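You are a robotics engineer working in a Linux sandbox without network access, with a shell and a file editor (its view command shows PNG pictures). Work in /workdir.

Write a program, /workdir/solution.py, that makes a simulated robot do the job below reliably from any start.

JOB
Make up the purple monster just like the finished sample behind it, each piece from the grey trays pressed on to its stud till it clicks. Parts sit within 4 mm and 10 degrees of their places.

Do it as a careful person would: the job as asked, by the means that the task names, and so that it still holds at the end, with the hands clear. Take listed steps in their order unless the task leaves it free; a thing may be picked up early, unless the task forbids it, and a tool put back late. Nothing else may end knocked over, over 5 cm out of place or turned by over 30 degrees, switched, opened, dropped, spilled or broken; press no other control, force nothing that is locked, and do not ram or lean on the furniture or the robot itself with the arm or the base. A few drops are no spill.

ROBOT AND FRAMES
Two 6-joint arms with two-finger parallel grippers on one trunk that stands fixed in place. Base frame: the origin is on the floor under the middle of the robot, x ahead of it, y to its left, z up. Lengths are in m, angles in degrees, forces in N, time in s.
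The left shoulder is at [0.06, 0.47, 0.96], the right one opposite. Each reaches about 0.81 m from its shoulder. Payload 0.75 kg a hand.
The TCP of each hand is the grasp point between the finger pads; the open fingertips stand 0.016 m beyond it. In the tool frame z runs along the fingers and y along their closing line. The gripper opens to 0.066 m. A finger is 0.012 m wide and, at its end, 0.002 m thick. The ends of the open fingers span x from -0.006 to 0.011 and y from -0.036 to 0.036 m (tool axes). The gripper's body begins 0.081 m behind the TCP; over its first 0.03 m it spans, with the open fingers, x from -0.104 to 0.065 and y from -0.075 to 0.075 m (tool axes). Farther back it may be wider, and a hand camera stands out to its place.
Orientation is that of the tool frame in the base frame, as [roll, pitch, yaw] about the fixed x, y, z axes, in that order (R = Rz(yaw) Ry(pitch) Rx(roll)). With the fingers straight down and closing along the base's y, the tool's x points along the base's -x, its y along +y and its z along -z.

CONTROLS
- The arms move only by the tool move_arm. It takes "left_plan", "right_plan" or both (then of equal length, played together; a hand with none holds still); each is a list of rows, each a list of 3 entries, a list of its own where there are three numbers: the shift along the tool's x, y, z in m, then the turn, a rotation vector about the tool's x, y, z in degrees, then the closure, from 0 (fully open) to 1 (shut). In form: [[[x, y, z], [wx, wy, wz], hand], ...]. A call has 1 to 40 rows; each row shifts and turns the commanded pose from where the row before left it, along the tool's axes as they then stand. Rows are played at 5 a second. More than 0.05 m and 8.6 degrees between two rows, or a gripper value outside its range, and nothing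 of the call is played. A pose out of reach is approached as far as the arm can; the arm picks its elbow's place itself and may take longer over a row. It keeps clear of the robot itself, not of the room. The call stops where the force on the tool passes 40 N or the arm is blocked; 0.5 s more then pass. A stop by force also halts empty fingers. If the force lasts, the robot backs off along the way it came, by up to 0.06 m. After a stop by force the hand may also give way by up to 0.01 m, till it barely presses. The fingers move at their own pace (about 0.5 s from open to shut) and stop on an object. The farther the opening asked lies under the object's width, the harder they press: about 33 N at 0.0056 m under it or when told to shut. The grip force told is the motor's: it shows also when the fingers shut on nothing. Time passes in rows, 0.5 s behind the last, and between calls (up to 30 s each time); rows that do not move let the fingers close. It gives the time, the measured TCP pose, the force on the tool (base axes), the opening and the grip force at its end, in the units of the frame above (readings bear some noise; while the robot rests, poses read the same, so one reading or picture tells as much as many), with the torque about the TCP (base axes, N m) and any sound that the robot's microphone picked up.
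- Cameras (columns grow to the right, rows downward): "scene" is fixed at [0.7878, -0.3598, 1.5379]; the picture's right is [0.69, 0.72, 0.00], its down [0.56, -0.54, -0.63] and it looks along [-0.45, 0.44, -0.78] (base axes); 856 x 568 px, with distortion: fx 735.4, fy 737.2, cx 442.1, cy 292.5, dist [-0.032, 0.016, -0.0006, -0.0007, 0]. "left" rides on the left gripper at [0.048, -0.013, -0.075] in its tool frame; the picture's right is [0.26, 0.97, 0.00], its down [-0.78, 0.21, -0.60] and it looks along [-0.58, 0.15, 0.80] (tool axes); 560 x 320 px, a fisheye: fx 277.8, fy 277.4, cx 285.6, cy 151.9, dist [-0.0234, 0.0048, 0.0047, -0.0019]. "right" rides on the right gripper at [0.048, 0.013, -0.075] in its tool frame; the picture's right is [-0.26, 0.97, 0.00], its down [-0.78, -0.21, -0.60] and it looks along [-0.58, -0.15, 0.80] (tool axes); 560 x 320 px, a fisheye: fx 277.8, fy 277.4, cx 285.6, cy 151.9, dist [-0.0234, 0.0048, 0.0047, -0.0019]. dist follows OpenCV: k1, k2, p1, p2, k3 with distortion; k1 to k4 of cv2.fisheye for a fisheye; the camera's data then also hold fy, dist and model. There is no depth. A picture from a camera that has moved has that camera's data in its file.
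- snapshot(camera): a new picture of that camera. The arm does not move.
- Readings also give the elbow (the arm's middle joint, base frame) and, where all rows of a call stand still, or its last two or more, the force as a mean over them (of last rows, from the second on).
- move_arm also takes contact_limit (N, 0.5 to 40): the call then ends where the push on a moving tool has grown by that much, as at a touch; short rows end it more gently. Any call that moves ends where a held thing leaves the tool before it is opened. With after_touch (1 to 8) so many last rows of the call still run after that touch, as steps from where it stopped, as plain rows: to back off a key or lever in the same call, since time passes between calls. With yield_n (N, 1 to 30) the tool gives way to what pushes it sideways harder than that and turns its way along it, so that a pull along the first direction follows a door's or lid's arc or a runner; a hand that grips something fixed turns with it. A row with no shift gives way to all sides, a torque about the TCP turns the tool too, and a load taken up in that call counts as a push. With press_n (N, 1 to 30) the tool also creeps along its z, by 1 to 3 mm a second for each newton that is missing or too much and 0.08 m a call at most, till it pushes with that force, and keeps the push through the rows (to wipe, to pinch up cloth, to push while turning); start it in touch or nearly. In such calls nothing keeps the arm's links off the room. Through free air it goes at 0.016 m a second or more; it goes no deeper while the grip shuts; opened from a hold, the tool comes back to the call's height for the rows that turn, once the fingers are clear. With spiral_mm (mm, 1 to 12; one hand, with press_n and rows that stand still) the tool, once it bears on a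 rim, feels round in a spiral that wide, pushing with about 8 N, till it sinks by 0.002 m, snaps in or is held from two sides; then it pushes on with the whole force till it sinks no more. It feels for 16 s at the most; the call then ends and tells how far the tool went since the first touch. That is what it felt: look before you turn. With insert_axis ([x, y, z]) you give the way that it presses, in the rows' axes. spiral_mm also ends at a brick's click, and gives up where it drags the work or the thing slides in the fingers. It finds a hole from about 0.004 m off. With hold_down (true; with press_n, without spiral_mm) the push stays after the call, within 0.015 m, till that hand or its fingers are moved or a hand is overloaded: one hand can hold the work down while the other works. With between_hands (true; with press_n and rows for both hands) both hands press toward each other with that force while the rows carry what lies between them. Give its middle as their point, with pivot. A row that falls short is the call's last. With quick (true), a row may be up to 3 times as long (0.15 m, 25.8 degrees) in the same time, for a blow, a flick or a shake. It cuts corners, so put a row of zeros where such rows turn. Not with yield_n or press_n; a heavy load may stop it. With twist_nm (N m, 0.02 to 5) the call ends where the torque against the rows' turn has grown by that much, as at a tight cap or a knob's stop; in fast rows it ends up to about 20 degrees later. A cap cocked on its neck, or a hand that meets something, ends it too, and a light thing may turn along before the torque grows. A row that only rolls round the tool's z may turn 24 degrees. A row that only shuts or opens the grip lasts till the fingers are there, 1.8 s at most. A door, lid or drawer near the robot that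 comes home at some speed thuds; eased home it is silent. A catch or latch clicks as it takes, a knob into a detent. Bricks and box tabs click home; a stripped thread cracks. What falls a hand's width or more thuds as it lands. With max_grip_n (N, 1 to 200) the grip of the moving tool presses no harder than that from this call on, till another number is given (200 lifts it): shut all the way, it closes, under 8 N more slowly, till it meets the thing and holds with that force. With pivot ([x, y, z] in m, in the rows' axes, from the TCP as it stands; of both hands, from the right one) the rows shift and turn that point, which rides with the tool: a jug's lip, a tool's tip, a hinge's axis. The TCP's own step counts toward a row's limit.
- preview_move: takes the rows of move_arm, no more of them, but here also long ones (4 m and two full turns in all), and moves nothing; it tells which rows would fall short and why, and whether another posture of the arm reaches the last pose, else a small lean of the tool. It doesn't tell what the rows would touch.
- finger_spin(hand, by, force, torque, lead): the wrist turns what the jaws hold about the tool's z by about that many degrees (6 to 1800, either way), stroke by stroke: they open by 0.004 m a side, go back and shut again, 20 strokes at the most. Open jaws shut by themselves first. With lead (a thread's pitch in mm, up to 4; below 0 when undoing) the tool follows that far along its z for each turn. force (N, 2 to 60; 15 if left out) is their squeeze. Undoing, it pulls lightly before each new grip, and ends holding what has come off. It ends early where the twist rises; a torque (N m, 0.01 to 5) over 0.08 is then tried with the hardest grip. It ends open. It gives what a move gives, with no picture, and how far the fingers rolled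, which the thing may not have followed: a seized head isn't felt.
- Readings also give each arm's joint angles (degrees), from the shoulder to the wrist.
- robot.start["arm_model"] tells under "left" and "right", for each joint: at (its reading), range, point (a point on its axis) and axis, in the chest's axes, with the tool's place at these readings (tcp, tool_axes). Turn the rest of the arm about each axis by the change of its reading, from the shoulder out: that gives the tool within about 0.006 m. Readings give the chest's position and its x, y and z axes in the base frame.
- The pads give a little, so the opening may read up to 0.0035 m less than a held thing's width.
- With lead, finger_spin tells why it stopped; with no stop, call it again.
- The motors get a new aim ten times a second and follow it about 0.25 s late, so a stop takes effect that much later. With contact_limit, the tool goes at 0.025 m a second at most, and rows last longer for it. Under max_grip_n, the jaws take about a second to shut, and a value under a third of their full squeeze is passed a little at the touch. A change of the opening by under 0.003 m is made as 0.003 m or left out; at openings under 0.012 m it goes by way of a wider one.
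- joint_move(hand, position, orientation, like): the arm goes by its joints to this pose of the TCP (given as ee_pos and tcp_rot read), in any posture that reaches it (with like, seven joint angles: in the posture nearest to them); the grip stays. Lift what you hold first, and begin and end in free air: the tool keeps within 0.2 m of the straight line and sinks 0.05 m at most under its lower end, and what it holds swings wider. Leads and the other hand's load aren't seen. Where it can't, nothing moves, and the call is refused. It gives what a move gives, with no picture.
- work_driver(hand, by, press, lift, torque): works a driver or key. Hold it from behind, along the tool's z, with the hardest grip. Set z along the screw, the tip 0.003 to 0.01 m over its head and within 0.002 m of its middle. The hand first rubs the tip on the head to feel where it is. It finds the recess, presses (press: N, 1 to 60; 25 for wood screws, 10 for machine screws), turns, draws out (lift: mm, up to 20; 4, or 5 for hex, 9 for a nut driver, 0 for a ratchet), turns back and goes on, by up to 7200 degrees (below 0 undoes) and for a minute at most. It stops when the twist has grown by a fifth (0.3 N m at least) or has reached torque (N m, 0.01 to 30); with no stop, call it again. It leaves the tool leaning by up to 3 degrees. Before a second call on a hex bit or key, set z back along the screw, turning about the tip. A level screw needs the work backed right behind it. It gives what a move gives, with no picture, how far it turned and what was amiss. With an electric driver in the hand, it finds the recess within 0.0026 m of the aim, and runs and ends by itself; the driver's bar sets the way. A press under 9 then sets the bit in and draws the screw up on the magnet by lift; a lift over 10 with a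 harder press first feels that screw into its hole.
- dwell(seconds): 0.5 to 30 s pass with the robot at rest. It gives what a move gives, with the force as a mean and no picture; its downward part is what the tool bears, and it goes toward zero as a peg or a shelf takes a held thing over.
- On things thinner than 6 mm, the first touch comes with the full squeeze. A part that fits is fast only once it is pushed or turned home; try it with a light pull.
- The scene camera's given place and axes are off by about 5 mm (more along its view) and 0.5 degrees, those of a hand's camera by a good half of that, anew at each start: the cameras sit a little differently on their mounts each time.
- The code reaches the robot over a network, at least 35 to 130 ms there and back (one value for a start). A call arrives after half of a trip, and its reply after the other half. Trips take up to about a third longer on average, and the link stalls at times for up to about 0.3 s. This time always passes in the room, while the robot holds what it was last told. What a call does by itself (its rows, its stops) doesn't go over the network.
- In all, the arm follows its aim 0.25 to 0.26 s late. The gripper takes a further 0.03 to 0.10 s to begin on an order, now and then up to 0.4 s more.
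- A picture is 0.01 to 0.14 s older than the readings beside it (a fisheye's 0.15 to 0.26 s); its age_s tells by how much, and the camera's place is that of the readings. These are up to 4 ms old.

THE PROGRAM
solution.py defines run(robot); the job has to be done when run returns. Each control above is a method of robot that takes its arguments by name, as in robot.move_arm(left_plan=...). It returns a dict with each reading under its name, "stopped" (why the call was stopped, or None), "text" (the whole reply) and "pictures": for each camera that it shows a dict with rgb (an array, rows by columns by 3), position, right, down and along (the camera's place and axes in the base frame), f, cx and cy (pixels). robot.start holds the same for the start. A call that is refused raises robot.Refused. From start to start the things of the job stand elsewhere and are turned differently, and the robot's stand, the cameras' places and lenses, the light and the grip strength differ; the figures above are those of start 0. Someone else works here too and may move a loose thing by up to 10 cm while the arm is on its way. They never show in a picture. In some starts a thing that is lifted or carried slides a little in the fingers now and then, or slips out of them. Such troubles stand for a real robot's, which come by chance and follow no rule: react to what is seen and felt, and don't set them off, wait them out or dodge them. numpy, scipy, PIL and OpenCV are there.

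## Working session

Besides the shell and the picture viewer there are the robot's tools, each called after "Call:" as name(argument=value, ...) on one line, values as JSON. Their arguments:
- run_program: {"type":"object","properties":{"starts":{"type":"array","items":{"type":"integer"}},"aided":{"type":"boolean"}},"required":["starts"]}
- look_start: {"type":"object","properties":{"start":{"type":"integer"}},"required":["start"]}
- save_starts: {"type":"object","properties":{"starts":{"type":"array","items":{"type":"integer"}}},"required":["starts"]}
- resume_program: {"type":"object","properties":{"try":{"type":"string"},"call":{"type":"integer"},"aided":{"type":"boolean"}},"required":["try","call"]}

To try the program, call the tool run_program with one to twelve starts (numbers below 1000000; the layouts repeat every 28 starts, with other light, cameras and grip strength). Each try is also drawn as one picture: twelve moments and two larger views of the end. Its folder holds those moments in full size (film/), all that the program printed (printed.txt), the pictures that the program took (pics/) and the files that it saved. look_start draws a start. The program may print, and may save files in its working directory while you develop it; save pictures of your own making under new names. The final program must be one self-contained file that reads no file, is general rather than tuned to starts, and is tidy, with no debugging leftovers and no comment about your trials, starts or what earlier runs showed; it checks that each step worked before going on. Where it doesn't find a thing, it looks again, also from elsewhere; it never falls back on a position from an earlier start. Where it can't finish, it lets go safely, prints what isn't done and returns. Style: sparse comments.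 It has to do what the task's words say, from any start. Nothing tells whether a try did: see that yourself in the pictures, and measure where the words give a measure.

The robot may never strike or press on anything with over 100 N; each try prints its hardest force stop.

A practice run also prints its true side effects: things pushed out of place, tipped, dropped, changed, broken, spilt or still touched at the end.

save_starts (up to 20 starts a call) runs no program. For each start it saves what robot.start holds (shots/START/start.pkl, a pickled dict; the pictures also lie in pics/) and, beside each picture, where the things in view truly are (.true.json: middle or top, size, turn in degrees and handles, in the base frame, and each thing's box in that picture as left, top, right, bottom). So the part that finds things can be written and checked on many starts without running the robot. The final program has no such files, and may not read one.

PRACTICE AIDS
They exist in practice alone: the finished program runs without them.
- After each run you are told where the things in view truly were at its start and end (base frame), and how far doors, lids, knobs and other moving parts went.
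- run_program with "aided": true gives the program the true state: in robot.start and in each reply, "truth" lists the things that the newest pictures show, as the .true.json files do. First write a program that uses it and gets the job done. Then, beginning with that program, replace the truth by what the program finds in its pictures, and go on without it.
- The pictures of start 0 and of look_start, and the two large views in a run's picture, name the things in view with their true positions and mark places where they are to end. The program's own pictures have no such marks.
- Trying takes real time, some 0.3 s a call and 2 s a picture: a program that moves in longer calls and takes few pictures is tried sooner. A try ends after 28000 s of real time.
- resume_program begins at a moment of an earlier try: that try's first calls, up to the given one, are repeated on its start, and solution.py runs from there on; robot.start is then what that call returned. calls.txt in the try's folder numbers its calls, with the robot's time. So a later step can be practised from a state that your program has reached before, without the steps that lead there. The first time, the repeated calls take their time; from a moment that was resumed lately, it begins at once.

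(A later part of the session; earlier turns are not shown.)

```bash
cd /workdir; cat dev/vis.py; cat dev/cal0.py
```

```text
from base import *
HUES=dict(purple=(269,24,.36),teal=(177,18,.45),yellow=(45,11,.52),red=(1,12,.48),green=(83,20,.45),pink=(335,14,.40),blue=(221,12,.42),orange=(20,10,.55))
def unit(v): return v/np.linalg.norm(v,axis=-1,keepdims=True)
class View:
    def __init__(s,p):
        s.p=p; s.T=camT(p); s.f=p['f']
        s.rgb=cv2.GaussianBlur(p['rgb'].astype(np.float32)/255,(0,0),0.6)
        s.hsv=cv2.cvtColor(s.rgb,cv2.COLOR_RGB2HSV); s.h,s.w=s.rgb.shape[:2]; s.cache={}
        s.hidden=np.zeros((s.h,s.w),np.uint8)
    def project(s,Y): return proj(s.p,np.eye(4),Y)
    def rays(s,U):
        p=s.p; U=np.atleast_2d(U); x=(U-[p['cx'],p['cy']])/[p['f'],p['fy']]; k=p['dist']
        if p['model']=='fisheye':
            d=np.linalg.norm(x,axis=1)+1e-12; th=d.copy()
            for i in range(6): th=d/(1+k[0]*th**2+k[1]*th**4+k[2]*th**6+k[3]*th**8)
            return np.c_[x*(np.sin(th)/d)[:,None],np.cos(th)]
        x=cv2.undistortPoints(x[:,None].astype(float),np.eye(3),np.array(k,float))[:,0]
        return unit(np.c_[x,np.ones(len(x))])
    def mask(s,c):
        if c not in s.cache:
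            H,S,V=cv2.split(s.hsv)
            if c=='white': m=(S<0.22)&(V>0.55)
            else:
                h,dh,sm=HUES[c]; m=(np.abs((H-h+180)%360-180)<dh)&(S>sm)&(V>0.14)
            s.cache[c]=m.astype(np.uint8)
        return s.cache[c]
    def sample(s,img,U):
        U=U.astype(np.float32)
        return cv2.remap(img,U[...,0],U[...,1],cv2.INTER_LINEAR,borderMode=cv2.BORDER_REPLICATE)
    def blobs(s,c,amin=25):
        m=cv2.morphologyEx(s.mask(c),cv2.MORPH_CLOSE,np.ones((3,3),np.uint8))
        n,lab,st,ce=cv2.connectedComponentsWithStats(m)
        return [(ce[i],st[i]) for i in range(1,n) if st[i,4]>=amin]
def revolve(prof,n=40):
    a=np.arange(n)*2*np.pi/n; P=np.array(prof)
    return np.c_[np.outer(P[:,1],np.cos(a)).ravel(),np.outer(P[:,1],np.sin(a)).ravel(),np.repeat(P[:,0],n)]
def outline(v,V,T,gap=2.5):
    """points of the convex model's outline: object points, pixels, outward pixel normals, vertex index"""
    Y=V@T[:3,:3].T+T[:3,3]; c=unit(Y.mean(0)); a=unit(np.cross(c,[0.01,1,0.02])); b=np.cross(c,a)
    d=Y@c
    if d.min()<0.01: return None
    idx=cv2.convexHull((np.c_[Y@a/d,Y@b/d]*1000).astype(np.float32),returnPoints=False)[:,0]
    idx=np.r_[idx,idx[0]]; U=v.project(Y[idx]); L=np.r_[0,np.cumsum(np.linalg.norm(np.diff(U,axis=0),axis=1))]
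    n=int(np.clip(L[-1]/gap,12,260)); t=np.arange(n)*L[-1]/n
    X=np.stack([np.interp(t,L,V[idx,k]) for k in range(3)],1)
    U=v.project(X@T[:3,:3].T+T[:3,3]); tan=unit(np.roll(U,-1,0)-np.roll(U,1,0)); N=np.c_[tan[:,1],-tan[:,0]]
    N*=np.sign(((U-U.mean(0))*N).sum())
    return X,U,N,np.interp(t,L,np.arange(len(idx))),idx
CH=np.array([[1,-1,0],[.577,.577,-1.155],[.2,.2,.2]],np.float32)
def edges(v,V,T,colours,reach,gap=2.5,keep=None):
    o=outline(v,V,T,gap)
    if o is None: return np.zeros((0,3)),np.zeros((0,3)),np.zeros((0,2)),np.zeros(0)
    X,U,N,ti,idx=o; Tn=np.c_[-N[:,1],N[:,0]]
    key=tuple(colours)
    if key not in v.cache: v.cache[key]=np.max([v.mask(c) for c in colours],0).astype(np.float32)
    t=np.arange(-reach-4,reach+4.1,0.5)
    P=U[:,None]+N[:,None]*t[None,:,None]
    m=sum(v.sample(v.cache[key],P+k*Tn[:,None]) for k in (-1,0,1))/3
    cs=np.c_[np.zeros(len(m)),np.cumsum(m,1)]; j=np.arange(8,len(t)-8)
    score=(2*cs[:,j]-cs[:,j-8]-cs[:,j+8])/8
    b=np.argmax(score-0.15*(t[j]/reach)**2,1); ok=score[np.arange(len(b)),b]>0.55
    E=U+N*(t[j][b]-0.25)[:,None]
    t=np.arange(-4,4.1,0.5)
    for it in range(2):
        P=E[:,None]+N[:,None]*t[None,:,None]
        c=sum(v.sample(v.rgb,P+k*Tn[:,None]) for k in (-1,0,1))/3
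        if colours[0]!='white': c=c@CH.T
        ci,co=c[:,:4].mean(1),c[:,-4:].mean(1); d=ci-co; dd=(d*d).sum(1)+1e-9
        al=np.clip(((c[:,4:-4]-co[:,None])*d[:,None]).sum(2)/dd[:,None],-0.1,1.1)
        E=E+N*(al.sum(1)*0.5-2.25)[:,None]
    ok&=dd>0.06**2
    ok&=(E[:,0]>5)&(E[:,1]>4)&(E[:,0]<v.w-6)&(E[:,1]<v.h-5)
    ok&=v.sample(v.hidden*np.float32(1),E[:,None]+N[:,None]*np.array([-2,0,3.])[None,:,None]).max(1)==0
    if keep is not None: ok&=keep(X)
    M=unit(np.cross(v.rays(E),v.rays(E+Tn)))
    M*=np.sign((M*v.rays(E+N)).sum(1))[:,None]
    return X[ok],M[ok],E[ok],ti[ok]
from base import *
MT={'left':np.array([[0.2564,-0.7751,-0.5775,0.0482],[0.9666,0.206,0.1526,-0.0131],[0.0007,-0.5973,0.802,-0.0744],[0,0,0,1]])}
MT['left'][:3,:3]=Ro.from_matrix(MT['left'][:3,:3]).as_matrix()
def grav(K,q):
    T,J,A,P=K.fk(q,True); g=np.array([0,0,-9.81])
    ms=[(1,(P[1]+P[2])/2,0.8),(2,(P[2]+P[4])/2,0.75),(5,(T@[-.01,0,-.12,1])[:3],0.8)]
    return np.array([sum(A[j]@np.cross(c-P[j],m*g) for l,c,m in ms if l>=j) for j in range(6)])
def X6(r,t): return T_of(rv(np.radians(r)),np.array(t)*1e-3)
def cam0(K,e):
    q,_=K.ik(camT(e['pic'])@np.linalg.inv(MT['left']),np.radians(e['r']['left_joint angles'])[J6])
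    return X6([.38,-.09,-.83],[.58,3.42,-6.25])@K.fk(q+np.radians([.83,-.42,-.1,-5.12,2.1,0])+np.radians([0,.02,.07,.14,.28,2.17])*grav(K,q))@X6([-.32,-.28,1.4],[.49,1.74,.86])@MT['left']
```

View /workdir/start0/pics/000_scene.png

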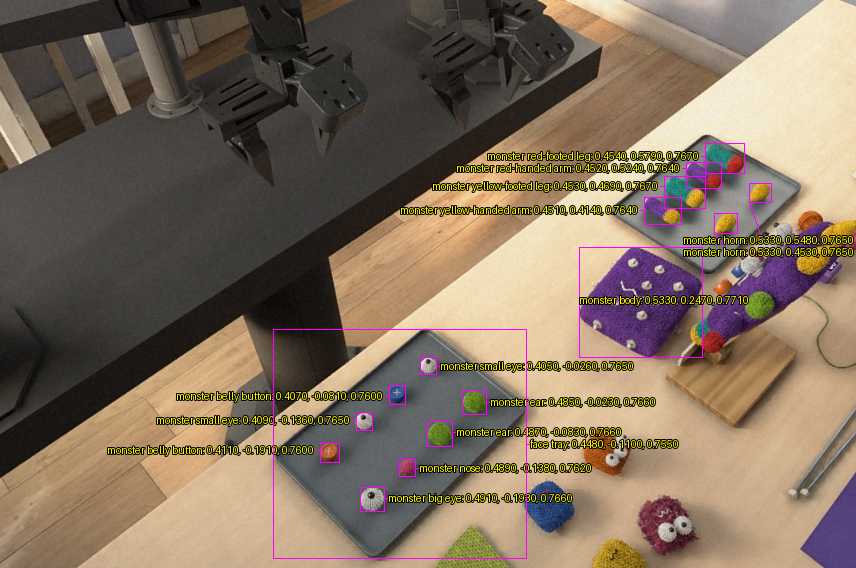

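```bash
cd /workdir; ls shots/3 shots/3/pics; cat shots/3/pics/*scene.true.json | head -c 2500; echo; cat solution.py; cat tmp/fing.py; cat tmp/ba.py
```

```text
shots/3:
pics
start.pkl

shots/3/pics:
000_left.json
000_left.png
000_left.true.json
000_right.json
000_right.png
000_right.true.json
000_scene.json
000_scene.png
000_scene.true.json
{"time_s": 0.0, "things": [{"name": "monster body", "centre": [0.381, 0.173, 0.771], "size": [0.115, 0.14, 0.042], "yaw": 61.0, "tilt": 0, "foot_top_z": [0.75, 0.792], "box": [407, 302, 497, 410]}, {"name": "monster big eye", "centre": [0.335, -0.155, 0.766], "size": [0.025, 0.025, 0.025], "yaw": -93.0, "tilt": 0, "foot_top_z": [0.754, 0.779], "box": [197, 436, 218, 457]}, {"name": "monster nose", "centre": [0.337, -0.1, 0.762], "size": [0.017, 0.017, 0.017], "yaw": -93.0, "tilt": 0, "foot_top_z": [0.754, 0.771], "box": [242, 421, 257, 435]}, {"name": "monster small eye", "centre": [0.262, 0.019, 0.765], "size": [0.019, 0.019, 0.023], "yaw": -93.0, "tilt": 0, "foot_top_z": [0.754, 0.777], "box": [300, 331, 316, 346]}, {"name": "monster belly button", "centre": [0.26, -0.036, 0.76], "size": [0.019, 0.019, 0.012], "yaw": -93.0, "tilt": 0, "foot_top_z": [0.754, 0.766], "box": [262, 349, 278, 366]}, {"name": "monster horn", "centre": [0.38, 0.579, 0.765], "size": [0.021, 0.021, 0.041], "yaw": 80.0, "tilt": 90, "foot_top_z": [0.754, 0.775], "box": [678, 218, 706, 236]}, {"name": "monster ear", "centre": [0.342, 0.015, 0.766], "size": [0.023, 0.023, 0.026], "yaw": -93.0, "tilt": 90, "foot_top_z": [0.754, 0.777], "box": [320, 376, 341, 399]}, {"name": "monster yellow-handed arm", "centre": [0.286, 0.453, 0.764], "size": [0.02, 0.02, 0.057], "yaw": -96.0, "tilt": 90, "foot_top_z": [0.754, 0.774], "box": [570, 200, 598, 235]}, {"name": "monster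 red-footed leg", "centre": [0.304, 0.617, 0.767], "size": [0.026, 0.026, 0.061], "yaw": -96.0, "tilt": 90, "foot_top_z": [0.754, 0.78], "box": [662, 161, 696, 199]}, {"name": "monster small eye", "centre": [0.257, -0.091, 0.765], "size": [0.019, 0.019, 0.023], "yaw": -93.0, "tilt": 0, "foot_top_z": [0.754, 0.777], "box": [223, 366, 239, 382]}, {"name": "monster belly button", "centre": [0.255, -0.146, 0.76], "size": [0.019, 0.019, 0.012], "yaw": -93.0, "tilt": 0, "foot_top_z": [0.754, 0.766], "box": [183, 384, 201, 401]}, {"name": "monster horn", "centre": [0.371, 0.484, 0.765], "size": [0.021, 0.021, 0.041], "yaw": 80.0, "tilt": 90, "foot_top_z": [0.754, 0.775], "box": [622, 240, 651, 260]}, {"name": "monster ear", "centre": [0.34, -0.045, 0.766], "size": [0.023, 0.023, 0.026], "yaw": -93.0, "tilt": 90, "foot_top_z": [0.754, 0.777], "box": [277, 395, 299, 419]}, {"name": "monster red-handed arm", "centre": [0.296, 0.563, 0.764], "size": [0.02, 0.02, 0.057], "yaw": -96.0, "tilt": 90, "foot_top_z": [0.754, 0.774], "box": [633
import sys; sys.path.insert(0,'/workdir/dev')
from base import *
def jm(robot,A,T):
    r=robot.joint_move(hand=A.side,position=T[:3,3].tolist(),orientation=Ro.from_matrix(T[:3,:3]).as_euler('xyz',degrees=True).tolist())
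    A.take(r); A.cmd=T.copy()
def run(robot):
    log=[]; L=Arm(robot,'left',log); Rr=Arm(robot,'right',log); out=[]
    rng=np.random.default_rng(2)
    try:
      jm(robot,Rr,T_of(DOWN,[0.33,-0.35,0.98]))
      T=T_of(DOWN,[0.38,0.2,0.80]); jm(robot,L,T_of(DOWN,[0.38,0.2,0.9])); L.go(T)
      for g in (0,.25,.5,.7,1): L.play([T]*4,grip=g); L.snap(tag='finger')
      L.play([T]*3,grip=0)
      T=T_of(DOWN,[0.38,0.2,0.86]); L.go(T)
      q,_=L.kin.ik(T,L.q); amp=np.radians([.8,1.6,1.3,1,1,1.5])
      for k in [0]*5+list(np.linspace(0,1,31)[1:])+[1]*10+list(np.linspace(1,-.5,46)[1:]):
            c=q+amp*k; r=L.play([L.kin.fk(c)])
            out.append((L.side,k,c,read_q(L.kin,r,L.side),L.F,r[L.side+'_ft_torque'],r['time_s'],q))
      for i in range(16):
        tgt=np.array([0.533,0.247,0.78])
        for k in range(5000):
            R=Rz(rng.uniform(-75,75))@Ry(rng.uniform(-30,10))@Rx(rng.uniform(-20,20))@DOWN
            dirn=R@np.array([-0.42,0.11,0.9])
            p=tgt-dirn*rng.uniform(0.15,0.22)-R@np.array([0.048,-0.013,-0.075])
            T=T_of(R,p); q,e=L.kin.ik(T,L.q)
            if e<1e-4 and p[2]>0.83 and p[0]<0.52 and abs(q[3])<1.2 and q[4]>0.4 and q[4]<2.0 and abs(q[5])<2.8: break
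        L.go(T,settle=2); L.snap(tag='body')
      L.go(T_of(DOWN,[0.35,0.45,0.95]))
      for i in range(20):
        tgt=np.array([0.45,-0.11,0.76])
        for k in range(5000):
            R=Rz(rng.uniform(-40,120))@Ry(rng.uniform(-45,15))@Rx(rng.uniform(-20,20))@DOWN
            dirn=R@np.array([-0.36,-0.1,0.93])
            p=tgt-dirn*rng.uniform(0.17,0.26)-R@np.array([0.048,0.013,-0.075])
            T=T_of(R,p); q,e=Rr.kin.ik(T,Rr.q)
            if e<1e-4 and p[2]>0.85 and p[0]<0.5 and p[0]>0.32 and abs(q[3])<1.2 and q[4]>0.4 and q[4]<2.0 and abs(q[5])<2.8: break
        Rr.go(T,settle=2); Rr.snap(tag='face')
    finally:
      pickle.dump(out,open('out.pkl','wb'))
      pickle.dump(dict(start=robot.start,log=log),open('log.pkl','wb'))
import sys; sys.path.insert(0,'/workdir/dev'); sys.path.insert(0,'/workdir/tmp')
from vis import *
np.set_printoptions(precision=2)
names='xt1 xt0 zt ty xb1 xb0 by yi yib'.split()
P=np.array([6,-6,16,2,28,-22,22,0,0.])
def blade(P,w,s):
    p=dict(zip(names,P))
    V=[(x,y,p['zt']) for x in(p['xt1'],p['xt0']) for y in(p['yi'],p['ty'])]+[(x,y,-45) for x in(p['xb1'],p['xb0']) for y in(p['yib'],p['by'])]
    V=np.array(V)*1e-3; V[:,1]=s*(V[:,1]+w/2); return V
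def mk(pic,r,side,grp):
    v=View(pic); v.w_=r[side+'_grip_width']; v.C0=np.linalg.inv(T_of(rpy(r[side+'_tcp_rot']),r[side+'_ee_pos']))@v.T; v.grp=grp; v.side=side
    g=v.rgb.max(2); v.cache['white']=((g<0.5)&(v.hsv[...,1]<.35)).astype(np.uint8); return v
Vs=[]
D=pickle.load(open('runs/007_start0/log.pkl','rb'))
for e in [e for e in D['log'] if e['kind']=='snap' and e['tag']=='finger'][:4]: Vs.append(mk(e['pic'],e['r'],'left',0))
for s in range(28):
    d=pickle.load(open(f'shots/{s}/start.pkl','rb'))
    for k,c in enumerate(('left','right')): Vs.append(mk(d['pictures'][c],d,c,2*s+k))
for v in Vs[4:16]: print(v.side,v.C0[:3,3]*1e3,np.degrees(logm(v.C0[:3,:3])))
G=np.zeros((56,6))
def C(v): return T_of(rv(G[v.grp,:3])@v.C0[:3,:3],v.C0[:3,3]+G[v.grp,3:])
for it in range(12):
    n=len(P)+G.size; H=np.zeros((n,n)); g=np.zeros(n); rs=[]
    for v in Vs:
        Cv=C(v); T=np.linalg.inv(Cv); v.E=[]
        for s in(-1,1):
            V=blade(P,v.w_,s); X,M,E,ti=edges(v,V,T,['white'],12 if it<6 else 3,gap=2,keep=lambda X:X[:,2]>-.022)
            if not len(X): continue
            v.E.append(E); Mw=M@Cv[:3,:3].T; Dw=X-Cv[:3,3]; sc=v.f/np.linalg.norm(Dw,axis=1)
            r=(Mw*Dw).sum(1)*sc; w=1/(1+(r/(3 if it<6 else .5))**2); rs.append(r)
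            a=(X[:,2]-V[4,2])/(V[0,2]-V[4,2]); lo=V[:4]*0
            Wt=[]
            for x,aa in zip(X,a):
                Q=V[:4]*aa+V[4:]*(1-aa); u=np.clip((x[0]-Q[0,0])/(Q[2,0]-Q[0,0]),0,1); t=np.clip((x[1]-Q[0,1])/(Q[1,1]-Q[0,1]),0,1)
                b=np.array([(1-u)*(1-t),(1-u)*t,u*(1-t),u*t]); Wt.append(np.r_[b*aa,b*(1-aa)])
            Wt=np.array(Wt)
            J=np.c_[np.stack([((Wt@(blade(P+e,v.w_,s)-V))*Mw).sum(1) for e in np.eye(len(P))],1),np.cross(Mw,Dw),-Mw]*sc[:,None]
            ix=np.r_[:len(P),len(P)+6*v.grp:len(P)+6*v.grp+6]; H[np.ix_(ix,ix)]+=J.T@(J*w[:,None]); g[ix]+=J.T@(w*r)
    ix=np.arange(len(P),n); w=np.tile(1/np.array([.004]*3+[.002]*3)**2,56); H[ix,ix]+=w; g[ix]+=w*G.ravel()
    ix=np.arange(len(P)); H[ix,ix]+=1
    d=-np.linalg.solve(H,g); P=P+d[:len(P)]; G+=d[len(P):].reshape(-1,6); r=np.concatenate(rs); print(it,len(r),np.median(np.abs(r)))
print(dict(zip(names,P.round(2).tolist())))
print('start0',np.degrees(G[:2,:3]),G[:2,3:]*1e3); print('sd',np.degrees(G[:,:3]).std(0),G[:,3:].std(0)*1e3,'max',np.abs(G[:,3:]).max(0)*1e3)
ims=[]
for i in (0,3,5,4+22,4+33,4+46):
    v=Vs[i]; T=np.linalg.inv(C(v)); im=v.p['rgb'][:,:,::-1].copy()
    for s in(-1,1): cv2.polylines(im,[(outline(v,blade(P,v.w_,s),T)[1]*8).astype(np.int32)],True,(0,255,0),1,cv2.LINE_AA,3)
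    ims.append(im)
cv2.imwrite('tmp/z.png',np.vstack([np.hstack(ims[:3]),np.hstack(ims[3:])]))
import sys; sys.path.insert(0,'/workdir/dev')
from vis import *
from scipy.optimize import least_squares
import scipy.sparse as sp, scipy.sparse.linalg as spl
def arc(s0,r0,a,b,t0,t1,n): return [(s0-a*np.cos(t),r0+b*np.sin(t)) for t in np.radians(np.linspace(t0,t1,n))]
PROF=dict(
 leg=arc(5,8,5,5,0,90,4)+arc(48,0,13,13,90,180,7),
 arm=arc(4,6,4,4,0,90,4)+arc(47,0,10,10,90,180,7),
 horn=arc(8,6,8,4.5,0,90,4)+[(16,10),(24,8),(32,5.3),(39,2.3),(41,0.5)],
 ear=arc(13,6,13,5.5,0,90,5)[:-1]+arc(13,0,13,11.5,90,180,7),
 big=[(0,6)]+arc(11,0,12.5,12.5,45,180,9),
 small=[(0,6)]+arc(11,0,9.5,9.5,50,180,9),
 nose=[(0,6)]+arc(8.5,0,8.5,8.5,55,180,9),
 button=[(0,8),(1.5,9.5),(10.5,9.5),(12,8.5)])
PROF={k:np.array(v)*1e-3 for k,v in PROF.items()}
def kind(t):
    n=t['name']
    for k in PROF:
        if k in n.replace('monster',''): return k
def world(truth):
    O=[]
    for t in truth:
        k=kind(t)
        if not k: continue
        n=t['name']; L=t['size'][2]
        col=dict(leg=['teal','red' if 'red' in n else 'yellow'],arm=['purple','red' if 'red' in n else 'yellow'],horn=['yellow'],ear=['green'],big=['white'],small=['white'],nose=['pink'],button=['blue','orange'])[k]
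        R=Rz(t['yaw'])@Rx(-90) if t['tilt']>45 else np.eye(3)
        O.append(dict(k=k,col=col,T=T_of(R,np.array(t['centre'])-R[:,2]*L/2),c=np.array(t['centre'])))
    return O
def skew(v): return np.array([[0,-v[2],v[1]],[v[2],0,-v[0]],[-v[1],v[0],0]])
def finger_mask(v):
    m=np.zeros((v.h,v.w),np.uint8)
    cv2.fillPoly(m,[np.array([(200,70),(200,102),(105,320),(0,320),(0,98)]),np.array([(370,111),(355,138),(382,320),(560,320),(560,200)])],1)
    return m if v.side=='left' else m[:,::-1].copy()
if __name__=='__main__':
    D=pickle.load(open(sys.argv[1]+'/log.pkl','rb')); S=[e for e in D['log'] if e['kind']=='snap']
    O=world(D['start']['truth'])
    Vs=[]
    for e in S:
        v=View(e['pic']); v.side=e['cam']; v.hidden=finger_mask(v); v.C=v.T.copy(); Vs.append(v)
    # coarse: blob centroids
    for v in Vs:
        F=[]
        for o in O:
            if o['k'] in('leg','arm'): F+= [(o['col'][0],(o['T']@[0,0,0.021,1])[:3]),(o['col'][1],(o['T']@[0,0,0.05,1])[:3])]
            elif o['k']=='button': F+=[('blue',o['c']),('orange',o['c'])]
            elif o['k'] not in('big','small'): F.append((o['col'][0],o['c']))
        U=proj(v.p,v.T,np.array([f[1] for f in F])); pairs=[]
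        for (c,X),u in zip(F,U):
            for ce,st in v.blobs(c,60):
                if np.linalg.norm(ce-u)<45 and st[4]<6000 and st[1]>0: pairs.append((X,ce,ce-u))
        dd=np.array([p[2] for p in pairs]); cnt=(np.linalg.norm(dd[:,None]-dd[None],axis=2)<14); inl=cnt[np.argmax(cnt.sum(1))]
        X=np.array([p[0] for p in pairs])[inl]; B=np.array([p[1] for p in pairs])[inl]
        mk=lambda x:T_of(rv(x[:3])@v.T[:3,:3],v.T[:3,3]+x[3:])
        r=least_squares(lambda x:np.r_[(proj(v.p,mk(x),X)-B).ravel()/2,x[:3]/0.05,x[3:]/0.005],np.zeros(6),loss='soft_l1'); v.C=mk(r.x)
    keys=list(PROF); po=np.cumsum([0]+[len(PROF[k]) for k in keys]); P0={k:PROF[k].copy() for k in keys}
    for it in range(12):
        nv,no=len(Vs),len(O); n=6*nv+6*no+po[-1]; Hh=np.zeros((n,n)); g=np.zeros(n); res=[]
        NP={}
        for k in keys:
            P=PROF[k]; t=unit(np.gradient(P,axis=0)); NP[k]=np.c_[-t[:,1],t[:,0]]
        for i,v in enumerate(Vs):
            v.E=[]; v.H=np.zeros((6,6))
            for j,o in enumerate(O):
                Tco=np.linalg.inv(v.C)@o['T']
                if Tco[2,3]<0.03 or np.linalg.norm(Tco[:3,3])>0.33: continue
                X,M,E,_=edges(v,revolve(PROF[o['k']]),Tco,o['col'],8 if it<2 else 3)
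                if len(X)<8: continue
                v.E.append(E)
                Mw=M@v.C[:3,:3].T; Xw=X@o['T'][:3,:3].T+o['T'][:3,3]; Dw=Xw-v.C[:3,3]; sc=v.f/np.linalg.norm(Dw,axis=1)
                r=(Mw*Dw).sum(1)*sc; w=1/(1+(r/(2 if it<3 else 0.7))**2); res.append(r)
                P=PROF[o['k']]; Wt=np.stack([np.interp(X[:,2],P[:,0],e) for e in np.eye(len(P))],1)
                Mo=Mw@o['T'][:3,:3]; m2=np.c_[Mo[:,2],np.hypot(Mo[:,0],Mo[:,1])]
                J=np.c_[np.cross(Mw,Dw),-Mw,np.cross(Xw-o['T'][:3,3],Mw),Mw,Wt*(m2@NP[o['k']].T)]*sc[:,None]
                ki=keys.index(o['k']); ix=np.r_[6*i:6*i+6,6*nv+6*j:6*nv+6*j+6,6*(nv+no)+po[ki]:6*(nv+no)+po[ki+1]]
                Hh[np.ix_(ix,ix)]+=J.T@(J*w[:,None]); g[ix]+=J.T@(w*r); v.H+=J[:,:6].T@(J[:,:6]*w[:,None])
        O0=world(D['start']['truth'])
        for j,o in enumerate(O):
            ix=np.arange(6)+6*nv+6*j; lying=abs(o['T'][2,2])<.5
            w=1/np.array([.002,.002,.02,.0003,.0003,.0002] if lying else [1e-4,1e-4,1e-4,.0003,.0003,.0001])**2*10
            if o['k']=='horn': w[:2]=1/.05**2
            e=np.r_[logm(o['T'][:3,:3]@O0[j]['T'][:3,:3].T),o['T'][:3,3]-O0[j]['T'][:3,3]]
            Hh[ix,ix]+=w; g[ix]+=w*e
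        for ki,k in enumerate(keys):
            ix=np.arange(po[ki],po[ki+1])+6*(nv+no); w=1/.0003**2; Hh[ix,ix]+=w*(1 if it>2 else 1e4); g[ix]+=w*((PROF[k]-P0[k])*NP[k]).sum(1)
        ix=np.arange(6*nv); Hh[ix,ix]+=np.tile([1e3]*3+[1e5]*3,nv)
        d=-np.linalg.solve(Hh,g)
        for i,v in enumerate(Vs): x=d[6*i:6*i+6]; v.C=T_of(rv(x[:3])@v.C[:3,:3],v.C[:3,3]+x[3:])
        for j,o in enumerate(O): x=d[6*nv+6*j:][:6]; o['T']=T_of(rv(x[:3])@o['T'][:3,:3],o['T'][:3,3]+x[3:])
        for ki,k in enumerate(keys): PROF[k]=PROF[k]+NP[k]*d[6*(nv+no)+po[ki]:6*(nv+no)+po[ki+1],None]
        res=np.concatenate(res); print(it,len(res),np.median(np.abs(res)))
    np.set_printoptions(precision=1)
    for k in keys: print(k,(PROF[k]*1e3).round(1).tolist())
    for o,o0 in zip(O,O0): print(o['k'],(o['T'][:3,3]-o0['T'][:3,3])*1e3,np.degrees(logm(o['T'][:3,:3]@o0['T'][:3,:3].T)),o['T'][:3,2])
    pickle.dump(dict(C=[v.C for v in Vs],H=[v.H for v in Vs],O=O,PROF=PROF),open(sys.argv[1]+'/ba.pkl','wb'))
    ims=[]
    for i in (0,3,30,31):
        v=Vs[i]; im=cv2.resize(v.p['rgb'][:,:,::-1],None,fx=1.5,fy=1.5)
        for E in v.E:
            for e in E: cv2.circle(im,tuple(((e+.5)*1.5-.5).round().astype(int)),0,(0,255,0),-1)
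        ims.append(im)
    cv2.imwrite('tmp/z.png',np.vstack([np.hstack(ims[:2]),np.hstack(ims[2:])]))
```

View /workdir/start0/pics/000_left.png

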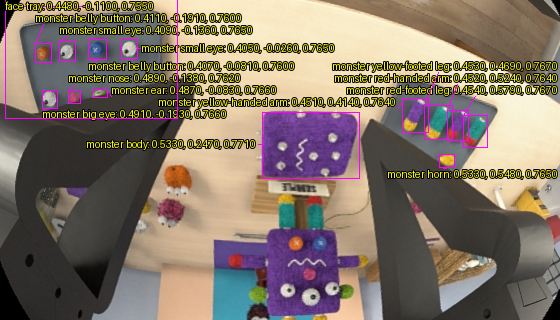

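```bash
cd /workdir; sed -n 1,60p tmp/bodyba.py | cut -c1-260; python -c "
import pickle,numpy as np
np.set_printoptions(precision=2,suppress=True,linewidth=200)
o=pickle.load(open('runs/007_start0/out.pkl','rb'))
for e in o[::2]: print('%.2f'%e[1],np.degrees(e[2]-e[7]),np.degrees(e[3]-e[7]),e[4])
d=pickle.load(open('shots/3/start.pkl','rb')); print(d.keys()); print({k:v for k,v in d['pictures']['left'].items() if k!='rgb'})
"
```

```text
import sys; sys.path.insert(0,'/workdir/dev'); sys.path.insert(0,'/workdir/tmp')
from vis import *
from cal0 import *
from ba import finger_mask
import json
from scipy.optimize import least_squares
np.set_printoptions(precision=2)
names='big_y sm_x sm_y nose_y but_x but_y top_z sm_z but_z side_x ear_y arm_y end_y horn_x leg_x side_z rdisc rpin hpin a b c e1 e2 zc'.split()
P=np.array([41.5,34.5,30,5.5,19.5,-43,43,43,43,58.5,35,-17,71,26,27,21,6.7,2.7,7,57.5,70,21,.25,.5,21.])
def studs(P):
    p=dict(zip(names,P)); Z,X,Y=np.eye(3)[[2,0,1]]
    L=[((0,p['big_y'],p['top_z']),Z),((0,p['nose_y'],p['top_z']),Z)]
    for s in(-1,1): L+=[((s*p['sm_x'],p['sm_y'],p['sm_z']),Z),((s*p['but_x'],p['but_y'],p['but_z']),Z),((s*p['side_x'],p['ear_y'],p['side_z']),s*X),((s*p['side_x'],p['arm_y'],p['side_z']),s*X),((s*p['horn_x'],p['end_y'],p['side_z']),Y),((s*p['leg_x'],-p['end_y
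    out=[]
    for c,n in L:
        a=unit(np.cross(n,[.3,.4,.5])); R=np.c_[a,np.cross(n,a),n]
        d=revolve(np.array([(-1.2,p['rdisc']),(0,p['rdisc']-.3)]),24)@R.T+c; pin=revolve(np.array([(0,p['rpin']),(p['hpin']-1.3,p['rpin']),(p['hpin'],p['rpin']-1.2)]),12)@R.T+c
        out.append((np.array(c)*1e-3,n,d*1e-3,pin*1e-3))
    return out
def body(P):
    p=dict(zip(names,P)); f=lambda x,e:np.sign(x)*np.abs(x)**e
    u=np.arctan2(*[f(g(np.linspace(0,2*np.pi,64,endpoint=False)),1/.45) for g in(np.sin,np.cos)]); w=np.arctan2(*[f(g(np.linspace(-1.55,1.55,21)),1/.7) for g in(np.sin,np.cos)])
    u,w=[a.ravel() for a in np.meshgrid(u,w)]
    return np.c_[p['a']*f(np.cos(w),p['e2'])*f(np.cos(u),p['e1']),p['b']*f(np.cos(w),p['e2'])*f(np.sin(u),p['e1']),p['zc']+p['c']*f(np.sin(w),p['e2'])]*1e-3
Vs=[]
D=pickle.load(open('runs/007_start0/log.pkl','rb')); K=Kin(D['start'],'left'); B=T_of(Rz(7),[.533,.247,.75])
for e in [e for e in D['log'] if e['kind']=='snap' and e['tag']=='body']:
    v=View(e['pic']); v.side='left'; v.hidden=finger_mask(v); v.C0=np.linalg.inv(B)@cam0(K,e); v.sd=[.003]*3+[.0006]*3; Vs.append(v)
for s in range(28):
    d=pickle.load(open(f'shots/{s}/start.pkl','rb')); v=View(d['pictures']['scene']); T=json.load(open(f'shots/{s}/pics/000_scene.true.json'))['things']
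    b=[t for t in T if 'body' in t['name']][0]; T=[t for t in T if 'box' in t and max(t['size'])<.07]
    X=np.array([t['centre'] for t in T]); U=np.array([[(t['box'][0]+t['box'][2])/2-.5,(t['box'][1]+t['box'][3])/2-.5] for t in T])
    mk=lambda x:T_of(rv(x[:3])@v.T[:3,:3],v.T[:3,3]+x[3:])
    r=least_squares(lambda x:np.r_[(proj(v.p,mk(x),X)-U).ravel(),x[3:]/.01],np.zeros(6),loss='soft_l1')
    v.C0=np.linalg.inv(T_of(Rz(b['yaw']),b['centre'][:2]+[.75]))@mk(r.x); v.sd=[.01]*3+[.01]*3; Vs.append(v)
for v in Vs: v.C=v.C0.copy(); v.cache['np']=1-v.mask('purple')
def parts(P): return [body(P)]+[x for s in studs(P) for x in s[2:]]
for it in range(14):
    PA=parts(P); dP=[[ (b-a)/1e-3 for a,b in zip(PA,parts(P+1e-3*e))] for e in np.eye(len(P))]; ST=studs(P)
    n=len(P)+6*len(Vs); H=np.zeros((n,n)); g=np.zeros(n); rb=[];rs=[]
    for i,v in enumerate(Vs):
        T=np.linalg.inv(v.C); v.E=[]; hulls=[cv2.convexHull(v.project(V@T[:3,:3].T+T[:3,3]).astype(np.float32)) for V in PA]
        for k,V in enumerate(PA):
            if k:
                c,nn=ST[(k-1)//2][:2]
                if unit(v.C[:3,3]-c)@nn<0.3: continue
            X,M,E,ti=edges(v,V,T,['np'] if k else ['purple'],(6 if it<5 else 2.5) if k%2 or not k else 2,gap=1.5 if k else 3)
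            if not len(X): continue
            U=v.project(X@T[:3,:3].T+T[:3,3]); others=range(1,len(PA)) if k==0 else [k+1 if k%2 else k-1]
            ok=np.array([all(cv2.pointPolygonTest(hulls[o],tuple(map(float,u)),True)<-1.5 for o in others) for u in U])
            X,M,E=X[ok],M[ok],E[ok]
            if not len(X): continue
            v.E.append(E); Mw=M@v.C[:3,:3].T; Dw=X-v.C[:3,3]; sc=v.f/np.linalg.norm(Dw,axis=1)
            r=(Mw*Dw).sum(1)*sc; w=1/(1+(r/(2 if it<5 else .7))**2)*(1 if k else .3); (rs if k else rb).append(r)
            near=np.argmin(np.linalg.norm(X[:,None]-V[None],axis=2),1)
            J=np.c_[np.stack([(d[k][near]*Mw).sum(1) for d in dP],1),np.cross(Mw,Dw),-Mw]*sc[:,None]
            ix=np.r_[:len(P),len(P)+6*i:len(P)+6*i+6]; H[np.ix_(ix,ix)]+=J.T@(J*w[:,None]); g[ix]+=J.T@(w*r)
        ix=len(P)+6*i+np.arange(6); w=1/np.array(v.sd)**2; H[ix,ix]+=w; g[ix]+=w*np.r_[logm(v.C[:3,:3]@v.C0[:3,:3].T),v.C[:3,3]-v.C0[:3,3]]
    ix=np.arange(len(P)); H[ix,ix]+=np.where(P<1,1e3,1)*(1 if it else 1e4)
    d=-np.linalg.solve(H,g); P=P+d[:len(P)]
0.00 [0. 0. 0. 0. 0. 0.] [ 0.02  1.69  0.81  0.03 -0.15  0.2 ] [-0.5  0.3 -4.1]
0.00 [0. 0. 0. 0. 0. 0.] [ 0.01  1.71  0.75  0.03 -0.18  0.2 ] [-0.2 -0.3 -3.6]
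0.00 [0. 0. 0. 0. 0. 0.] [ 0.04  1.64  0.69  0.05 -0.16  0.21] [ 0.2  0.  -2.6]
0.07 [0.05 0.11 0.09 0.07 0.07 0.1 ] [ 0.03  1.63  0.64  0.05 -0.17  0.2 ] [ 3.9 -2.9 -2.3]
0.13 [0.11 0.21 0.17 0.13 0.13 0.2 ] [0.04 1.59 0.63 0.04 0.15 0.21] [ 1.9 -0.5 -2.5]
0.20 [0.16 0.32 0.26 0.2  0.2  0.3 ] [0.05 1.58 0.61 0.05 0.13 0.21] [ 0.2 -0.1 -1.1]
0.27 [0.21 0.43 0.35 0.27 0.27 0.4 ] [0.16 1.55 0.65 0.08 0.07 0.2 ] [ 2.8 -2.1 -0.6]
0.33 [0.27 0.53 0.43 0.33 0.33 0.5 ] [0.22 1.51 0.69 0.07 0.22 0.69] [ 3.5 -1.8 -0.5]
0.40 [0.32 0.64 0.52 0.4  0.4  0.6 ] [0.31 1.52 0.77 0.62 0.1  0.44] [ 1.6 -2.3 -0.2]
0.47 [0.37 0.75 0.61 0.47 0.47 0.7 ] [0.28 1.5  0.84 0.65 0.35 0.41] [0.3 0.1 0.3]
0.53 [0.43 0.85 0.69 0.53 0.53 0.8 ] [0.29 1.49 0.99 0.65 0.33 0.41] [ 3.2 -2.7  0.4]
0.60 [0.48 0.96 0.78 0.6  0.6  0.9 ] [0.32 1.51 1.03 0.66 0.43 0.42] [-0.5 -0.8  0.8]
0.67 [0.53 1.07 0.87 0.67 0.67 1.  ] [0.34 1.53 1.06 0.64 0.45 0.83] [ 2.  -1.1  0.5]
0.73 [0.59 1.17 0.95 0.73 0.73 1.1 ] [0.42 1.59 1.16 0.65 0.77 0.92] [-1.6  1.6  0.1]
0.80 [0.64 1.28 1.04 0.8  0.8  1.2 ] [0.49 1.64 1.18 0.67 0.77 1.  ] [ 0.  -0.4  1.1]
0.87 [0.69 1.39 1.13 0.87 0.87 1.3 ] [0.55 1.82 1.31 0.66 0.82 1.03] [-1.8  1.2  1.3]
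0.93 [0.75 1.49 1.21 0.93 0.93 1.4 ] [0.63 1.84 1.31 0.67 0.84 1.01] [ 1.3 -0.9  2.5]
1.00 [0.8 1.6 1.3 1.  1.  1.5] [0.64 2.05 1.32 1.23 1.11 1.01] [-1.1  1.1  1.9]
1.00 [0.8 1.6 1.3 1.  1.  1.5] [0.63 2.08 1.32 1.25 1.12 1.  ] [-0.3  1.1  1.2]
1.00 [0.8 1.6 1.3 1.  1.  1.5] [0.63 2.1  1.33 1.25 1.13 0.99] [-0.5  1.   1.5]
1.00 [0.8 1.6 1.3 1.  1.  1.5] [0.64 2.06 1.38 1.22 1.14 1.01] [-0.3  0.4  1.3]
1.00 [0.8 1.6 1.3 1.  1.  1.5] [0.63 2.08 1.4  1.24 1.13 1.04] [-1.2 -0.3  1.8]
1.00 [0.8 1.6 1.3 1.  1.  1.5] [0.63 2.1  1.4  1.27 1.15 1.03] [-1.3  0.   1.2]
0.93 [0.75 1.49 1.21 0.93 0.93 1.4 ] [0.64 2.11 1.42 0.93 1.05 1.23] [ 2.3 -1.9  1.4]
0.87 [0.69 1.39 1.13 0.87 0.87 1.3 ] [0.65 2.1  1.45 0.89 0.99 1.25] [-0.4  1.8  0.4]
0.80 [0.64 1.28 1.04 0.8  0.8  1.2 ] [0.64 2.16 1.4  0.94 0.72 1.24] [ 0.8 -0.5  0.2]
0.73 [0.59 1.17 0.95 0.73 0.73 1.1 ] [0.64 2.15 1.39 0.94 0.73 1.23] [-1.3  0.6 -1.3]
0.67 [0.53 1.07 0.87 0.67 0.67 1.  ] [0.58 2.14 1.39 0.95 0.71 0.61] [-0.9  0.7 -0.9]
0.60 [0.48 0.96 0.78 0.6  0.6  0.9 ] [0.53 2.1  1.34 0.66 0.45 0.61] [ 2.6 -0.4 -0.9]
0.53 [0.43 0.85 0.69 0.53 0.53 0.8 ] [0.51 2.09 1.31 0.66 0.46 0.6 ] [ 0.6 -1.  -1.6]
0.47 [0.37 0.75 0.61 0.47 0.47 0.7 ] [0.52 2.07 1.25 0.65 0.68 0.61] [-2.2  2.2 -2.2]
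0.40 [0.32 0.64 0.52 0.4  0.4  0.6 ] [0.39 2.06 1.19 0.68 0.11 0.35] [ 1.3 -2.3 -2.5]
0.33 [0.27 0.53 0.43 0.33 0.33 0.5 ] [0.34 2.   1.17 0.36 0.15 0.31] [ 1.  -1.  -2.9]
0.27 [0.21 0.43 0.35 0.27 0.27 0.4 ] [0.35 1.96 1.06 0.36 0.4  0.31] [-1.4  1.  -2.9]
0.20 [0.16 0.32 0.26 0.2  0.2  0.3 ] [0.25 1.9  0.96 0.44 0.28 0.15] [-1.4  0.3 -3. ]
0.13 [0.11 0.21 0.17 0.13 0.13 0.2 ] [0.23 1.88 0.87 0.15 0.15 0.12] [ 1.6 -0.2 -3.1]
0.07 [0.05 0.11 0.09 0.07 0.07 0.1 ] [0.27 1.85 0.66 0.14 0.19 0.14] [-1.   0.5 -3.1]
0.00 [0. 0. 0. 0. 0. 0.] [ 0.13  1.68  0.64 -0.03  0.17 -0.08] [ 1.7 -1.8 -2.4]
-0.07 [-0.05 -0.11 -0.09 -0.07 -0.07 -0.1 ] [ 0.12  1.66  0.42 -0.05  0.15 -0.08] [-0.5 -0.8 -2.1]
-0.13 [-0.11 -0.21 -0.17 -0.13 -0.13 -0.2 ] [ 0.    1.57  0.37 -0.04  0.15 -0.29] [ 1.3 -0.9 -3.5]
-0.20 [-0.16 -0.32 -0.26 -0.2  -0.2  -0.3 ] [-0.02  1.5   0.24 -0.22  0.14 -0.2 ] [-0.6 -0.1 -2.2]
-0.27 [-0.21 -0.43 -0.35 -0.27 -0.27 -0.4 ] [-0.01  1.39  0.11 -0.4   0.16 -0.29] [ 1.7 -2.2 -3.3]
-0.33 [-0.27 -0.53 -0.43 -0.33 -0.33 -0.5 ] [-0.17  1.22  0.03 -0.21 -0.34 -0.57] [ 2.  -2.1 -2.4]
-0.40 [-0.32 -0.64 -0.52 -0.4  -0.4  -0.6 ] [-0.25  1.16 -0.04 -0.26 -0.16 -0.7 ] [ 0.  -0.3 -2.9]
-0.47 [-0.37 -0.75 -0.61 -0.47 -0.47 -0.7 ] [-0.25  1.07 -0.12 -0.44 -0.11 -0.7 ] [ 0.   0.1 -4. ]
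dict_keys(['stopped', 'text', 'time_s', 'left_ee_pos', 'left_tcp_rot', 'left_contact_force', 'left_ft_torque', 'left_grip_width', 'left_grasp_force', 'left_joint angles', 'left_elbow', 'right_ee_pos', 'right_tcp_rot', 'right_contact_force', 'right_ft_torque', 'right_grip_width', 'right_grasp_force', 'right_joint angles', 'right_elbow', 'chest position', 'chest axes', 'pictures', 'arm_model'])
{'position': array([0.25, 0.18, 1.18]), 'right': array([-0.25,  0.97,  0.01]), 'down': array([0.78, 0.2 , 0.59]), 'along': array([ 0.57,  0.16, -0.81]), 'f': 277.8, 'cx': 285.6, 'cy': 151.9, 'fy': 277.4, 'dist': array([-0.02,  0.  ,  0.  , -0.  ]), 'model': 'fisheye', 'age_s': 0.19}
```

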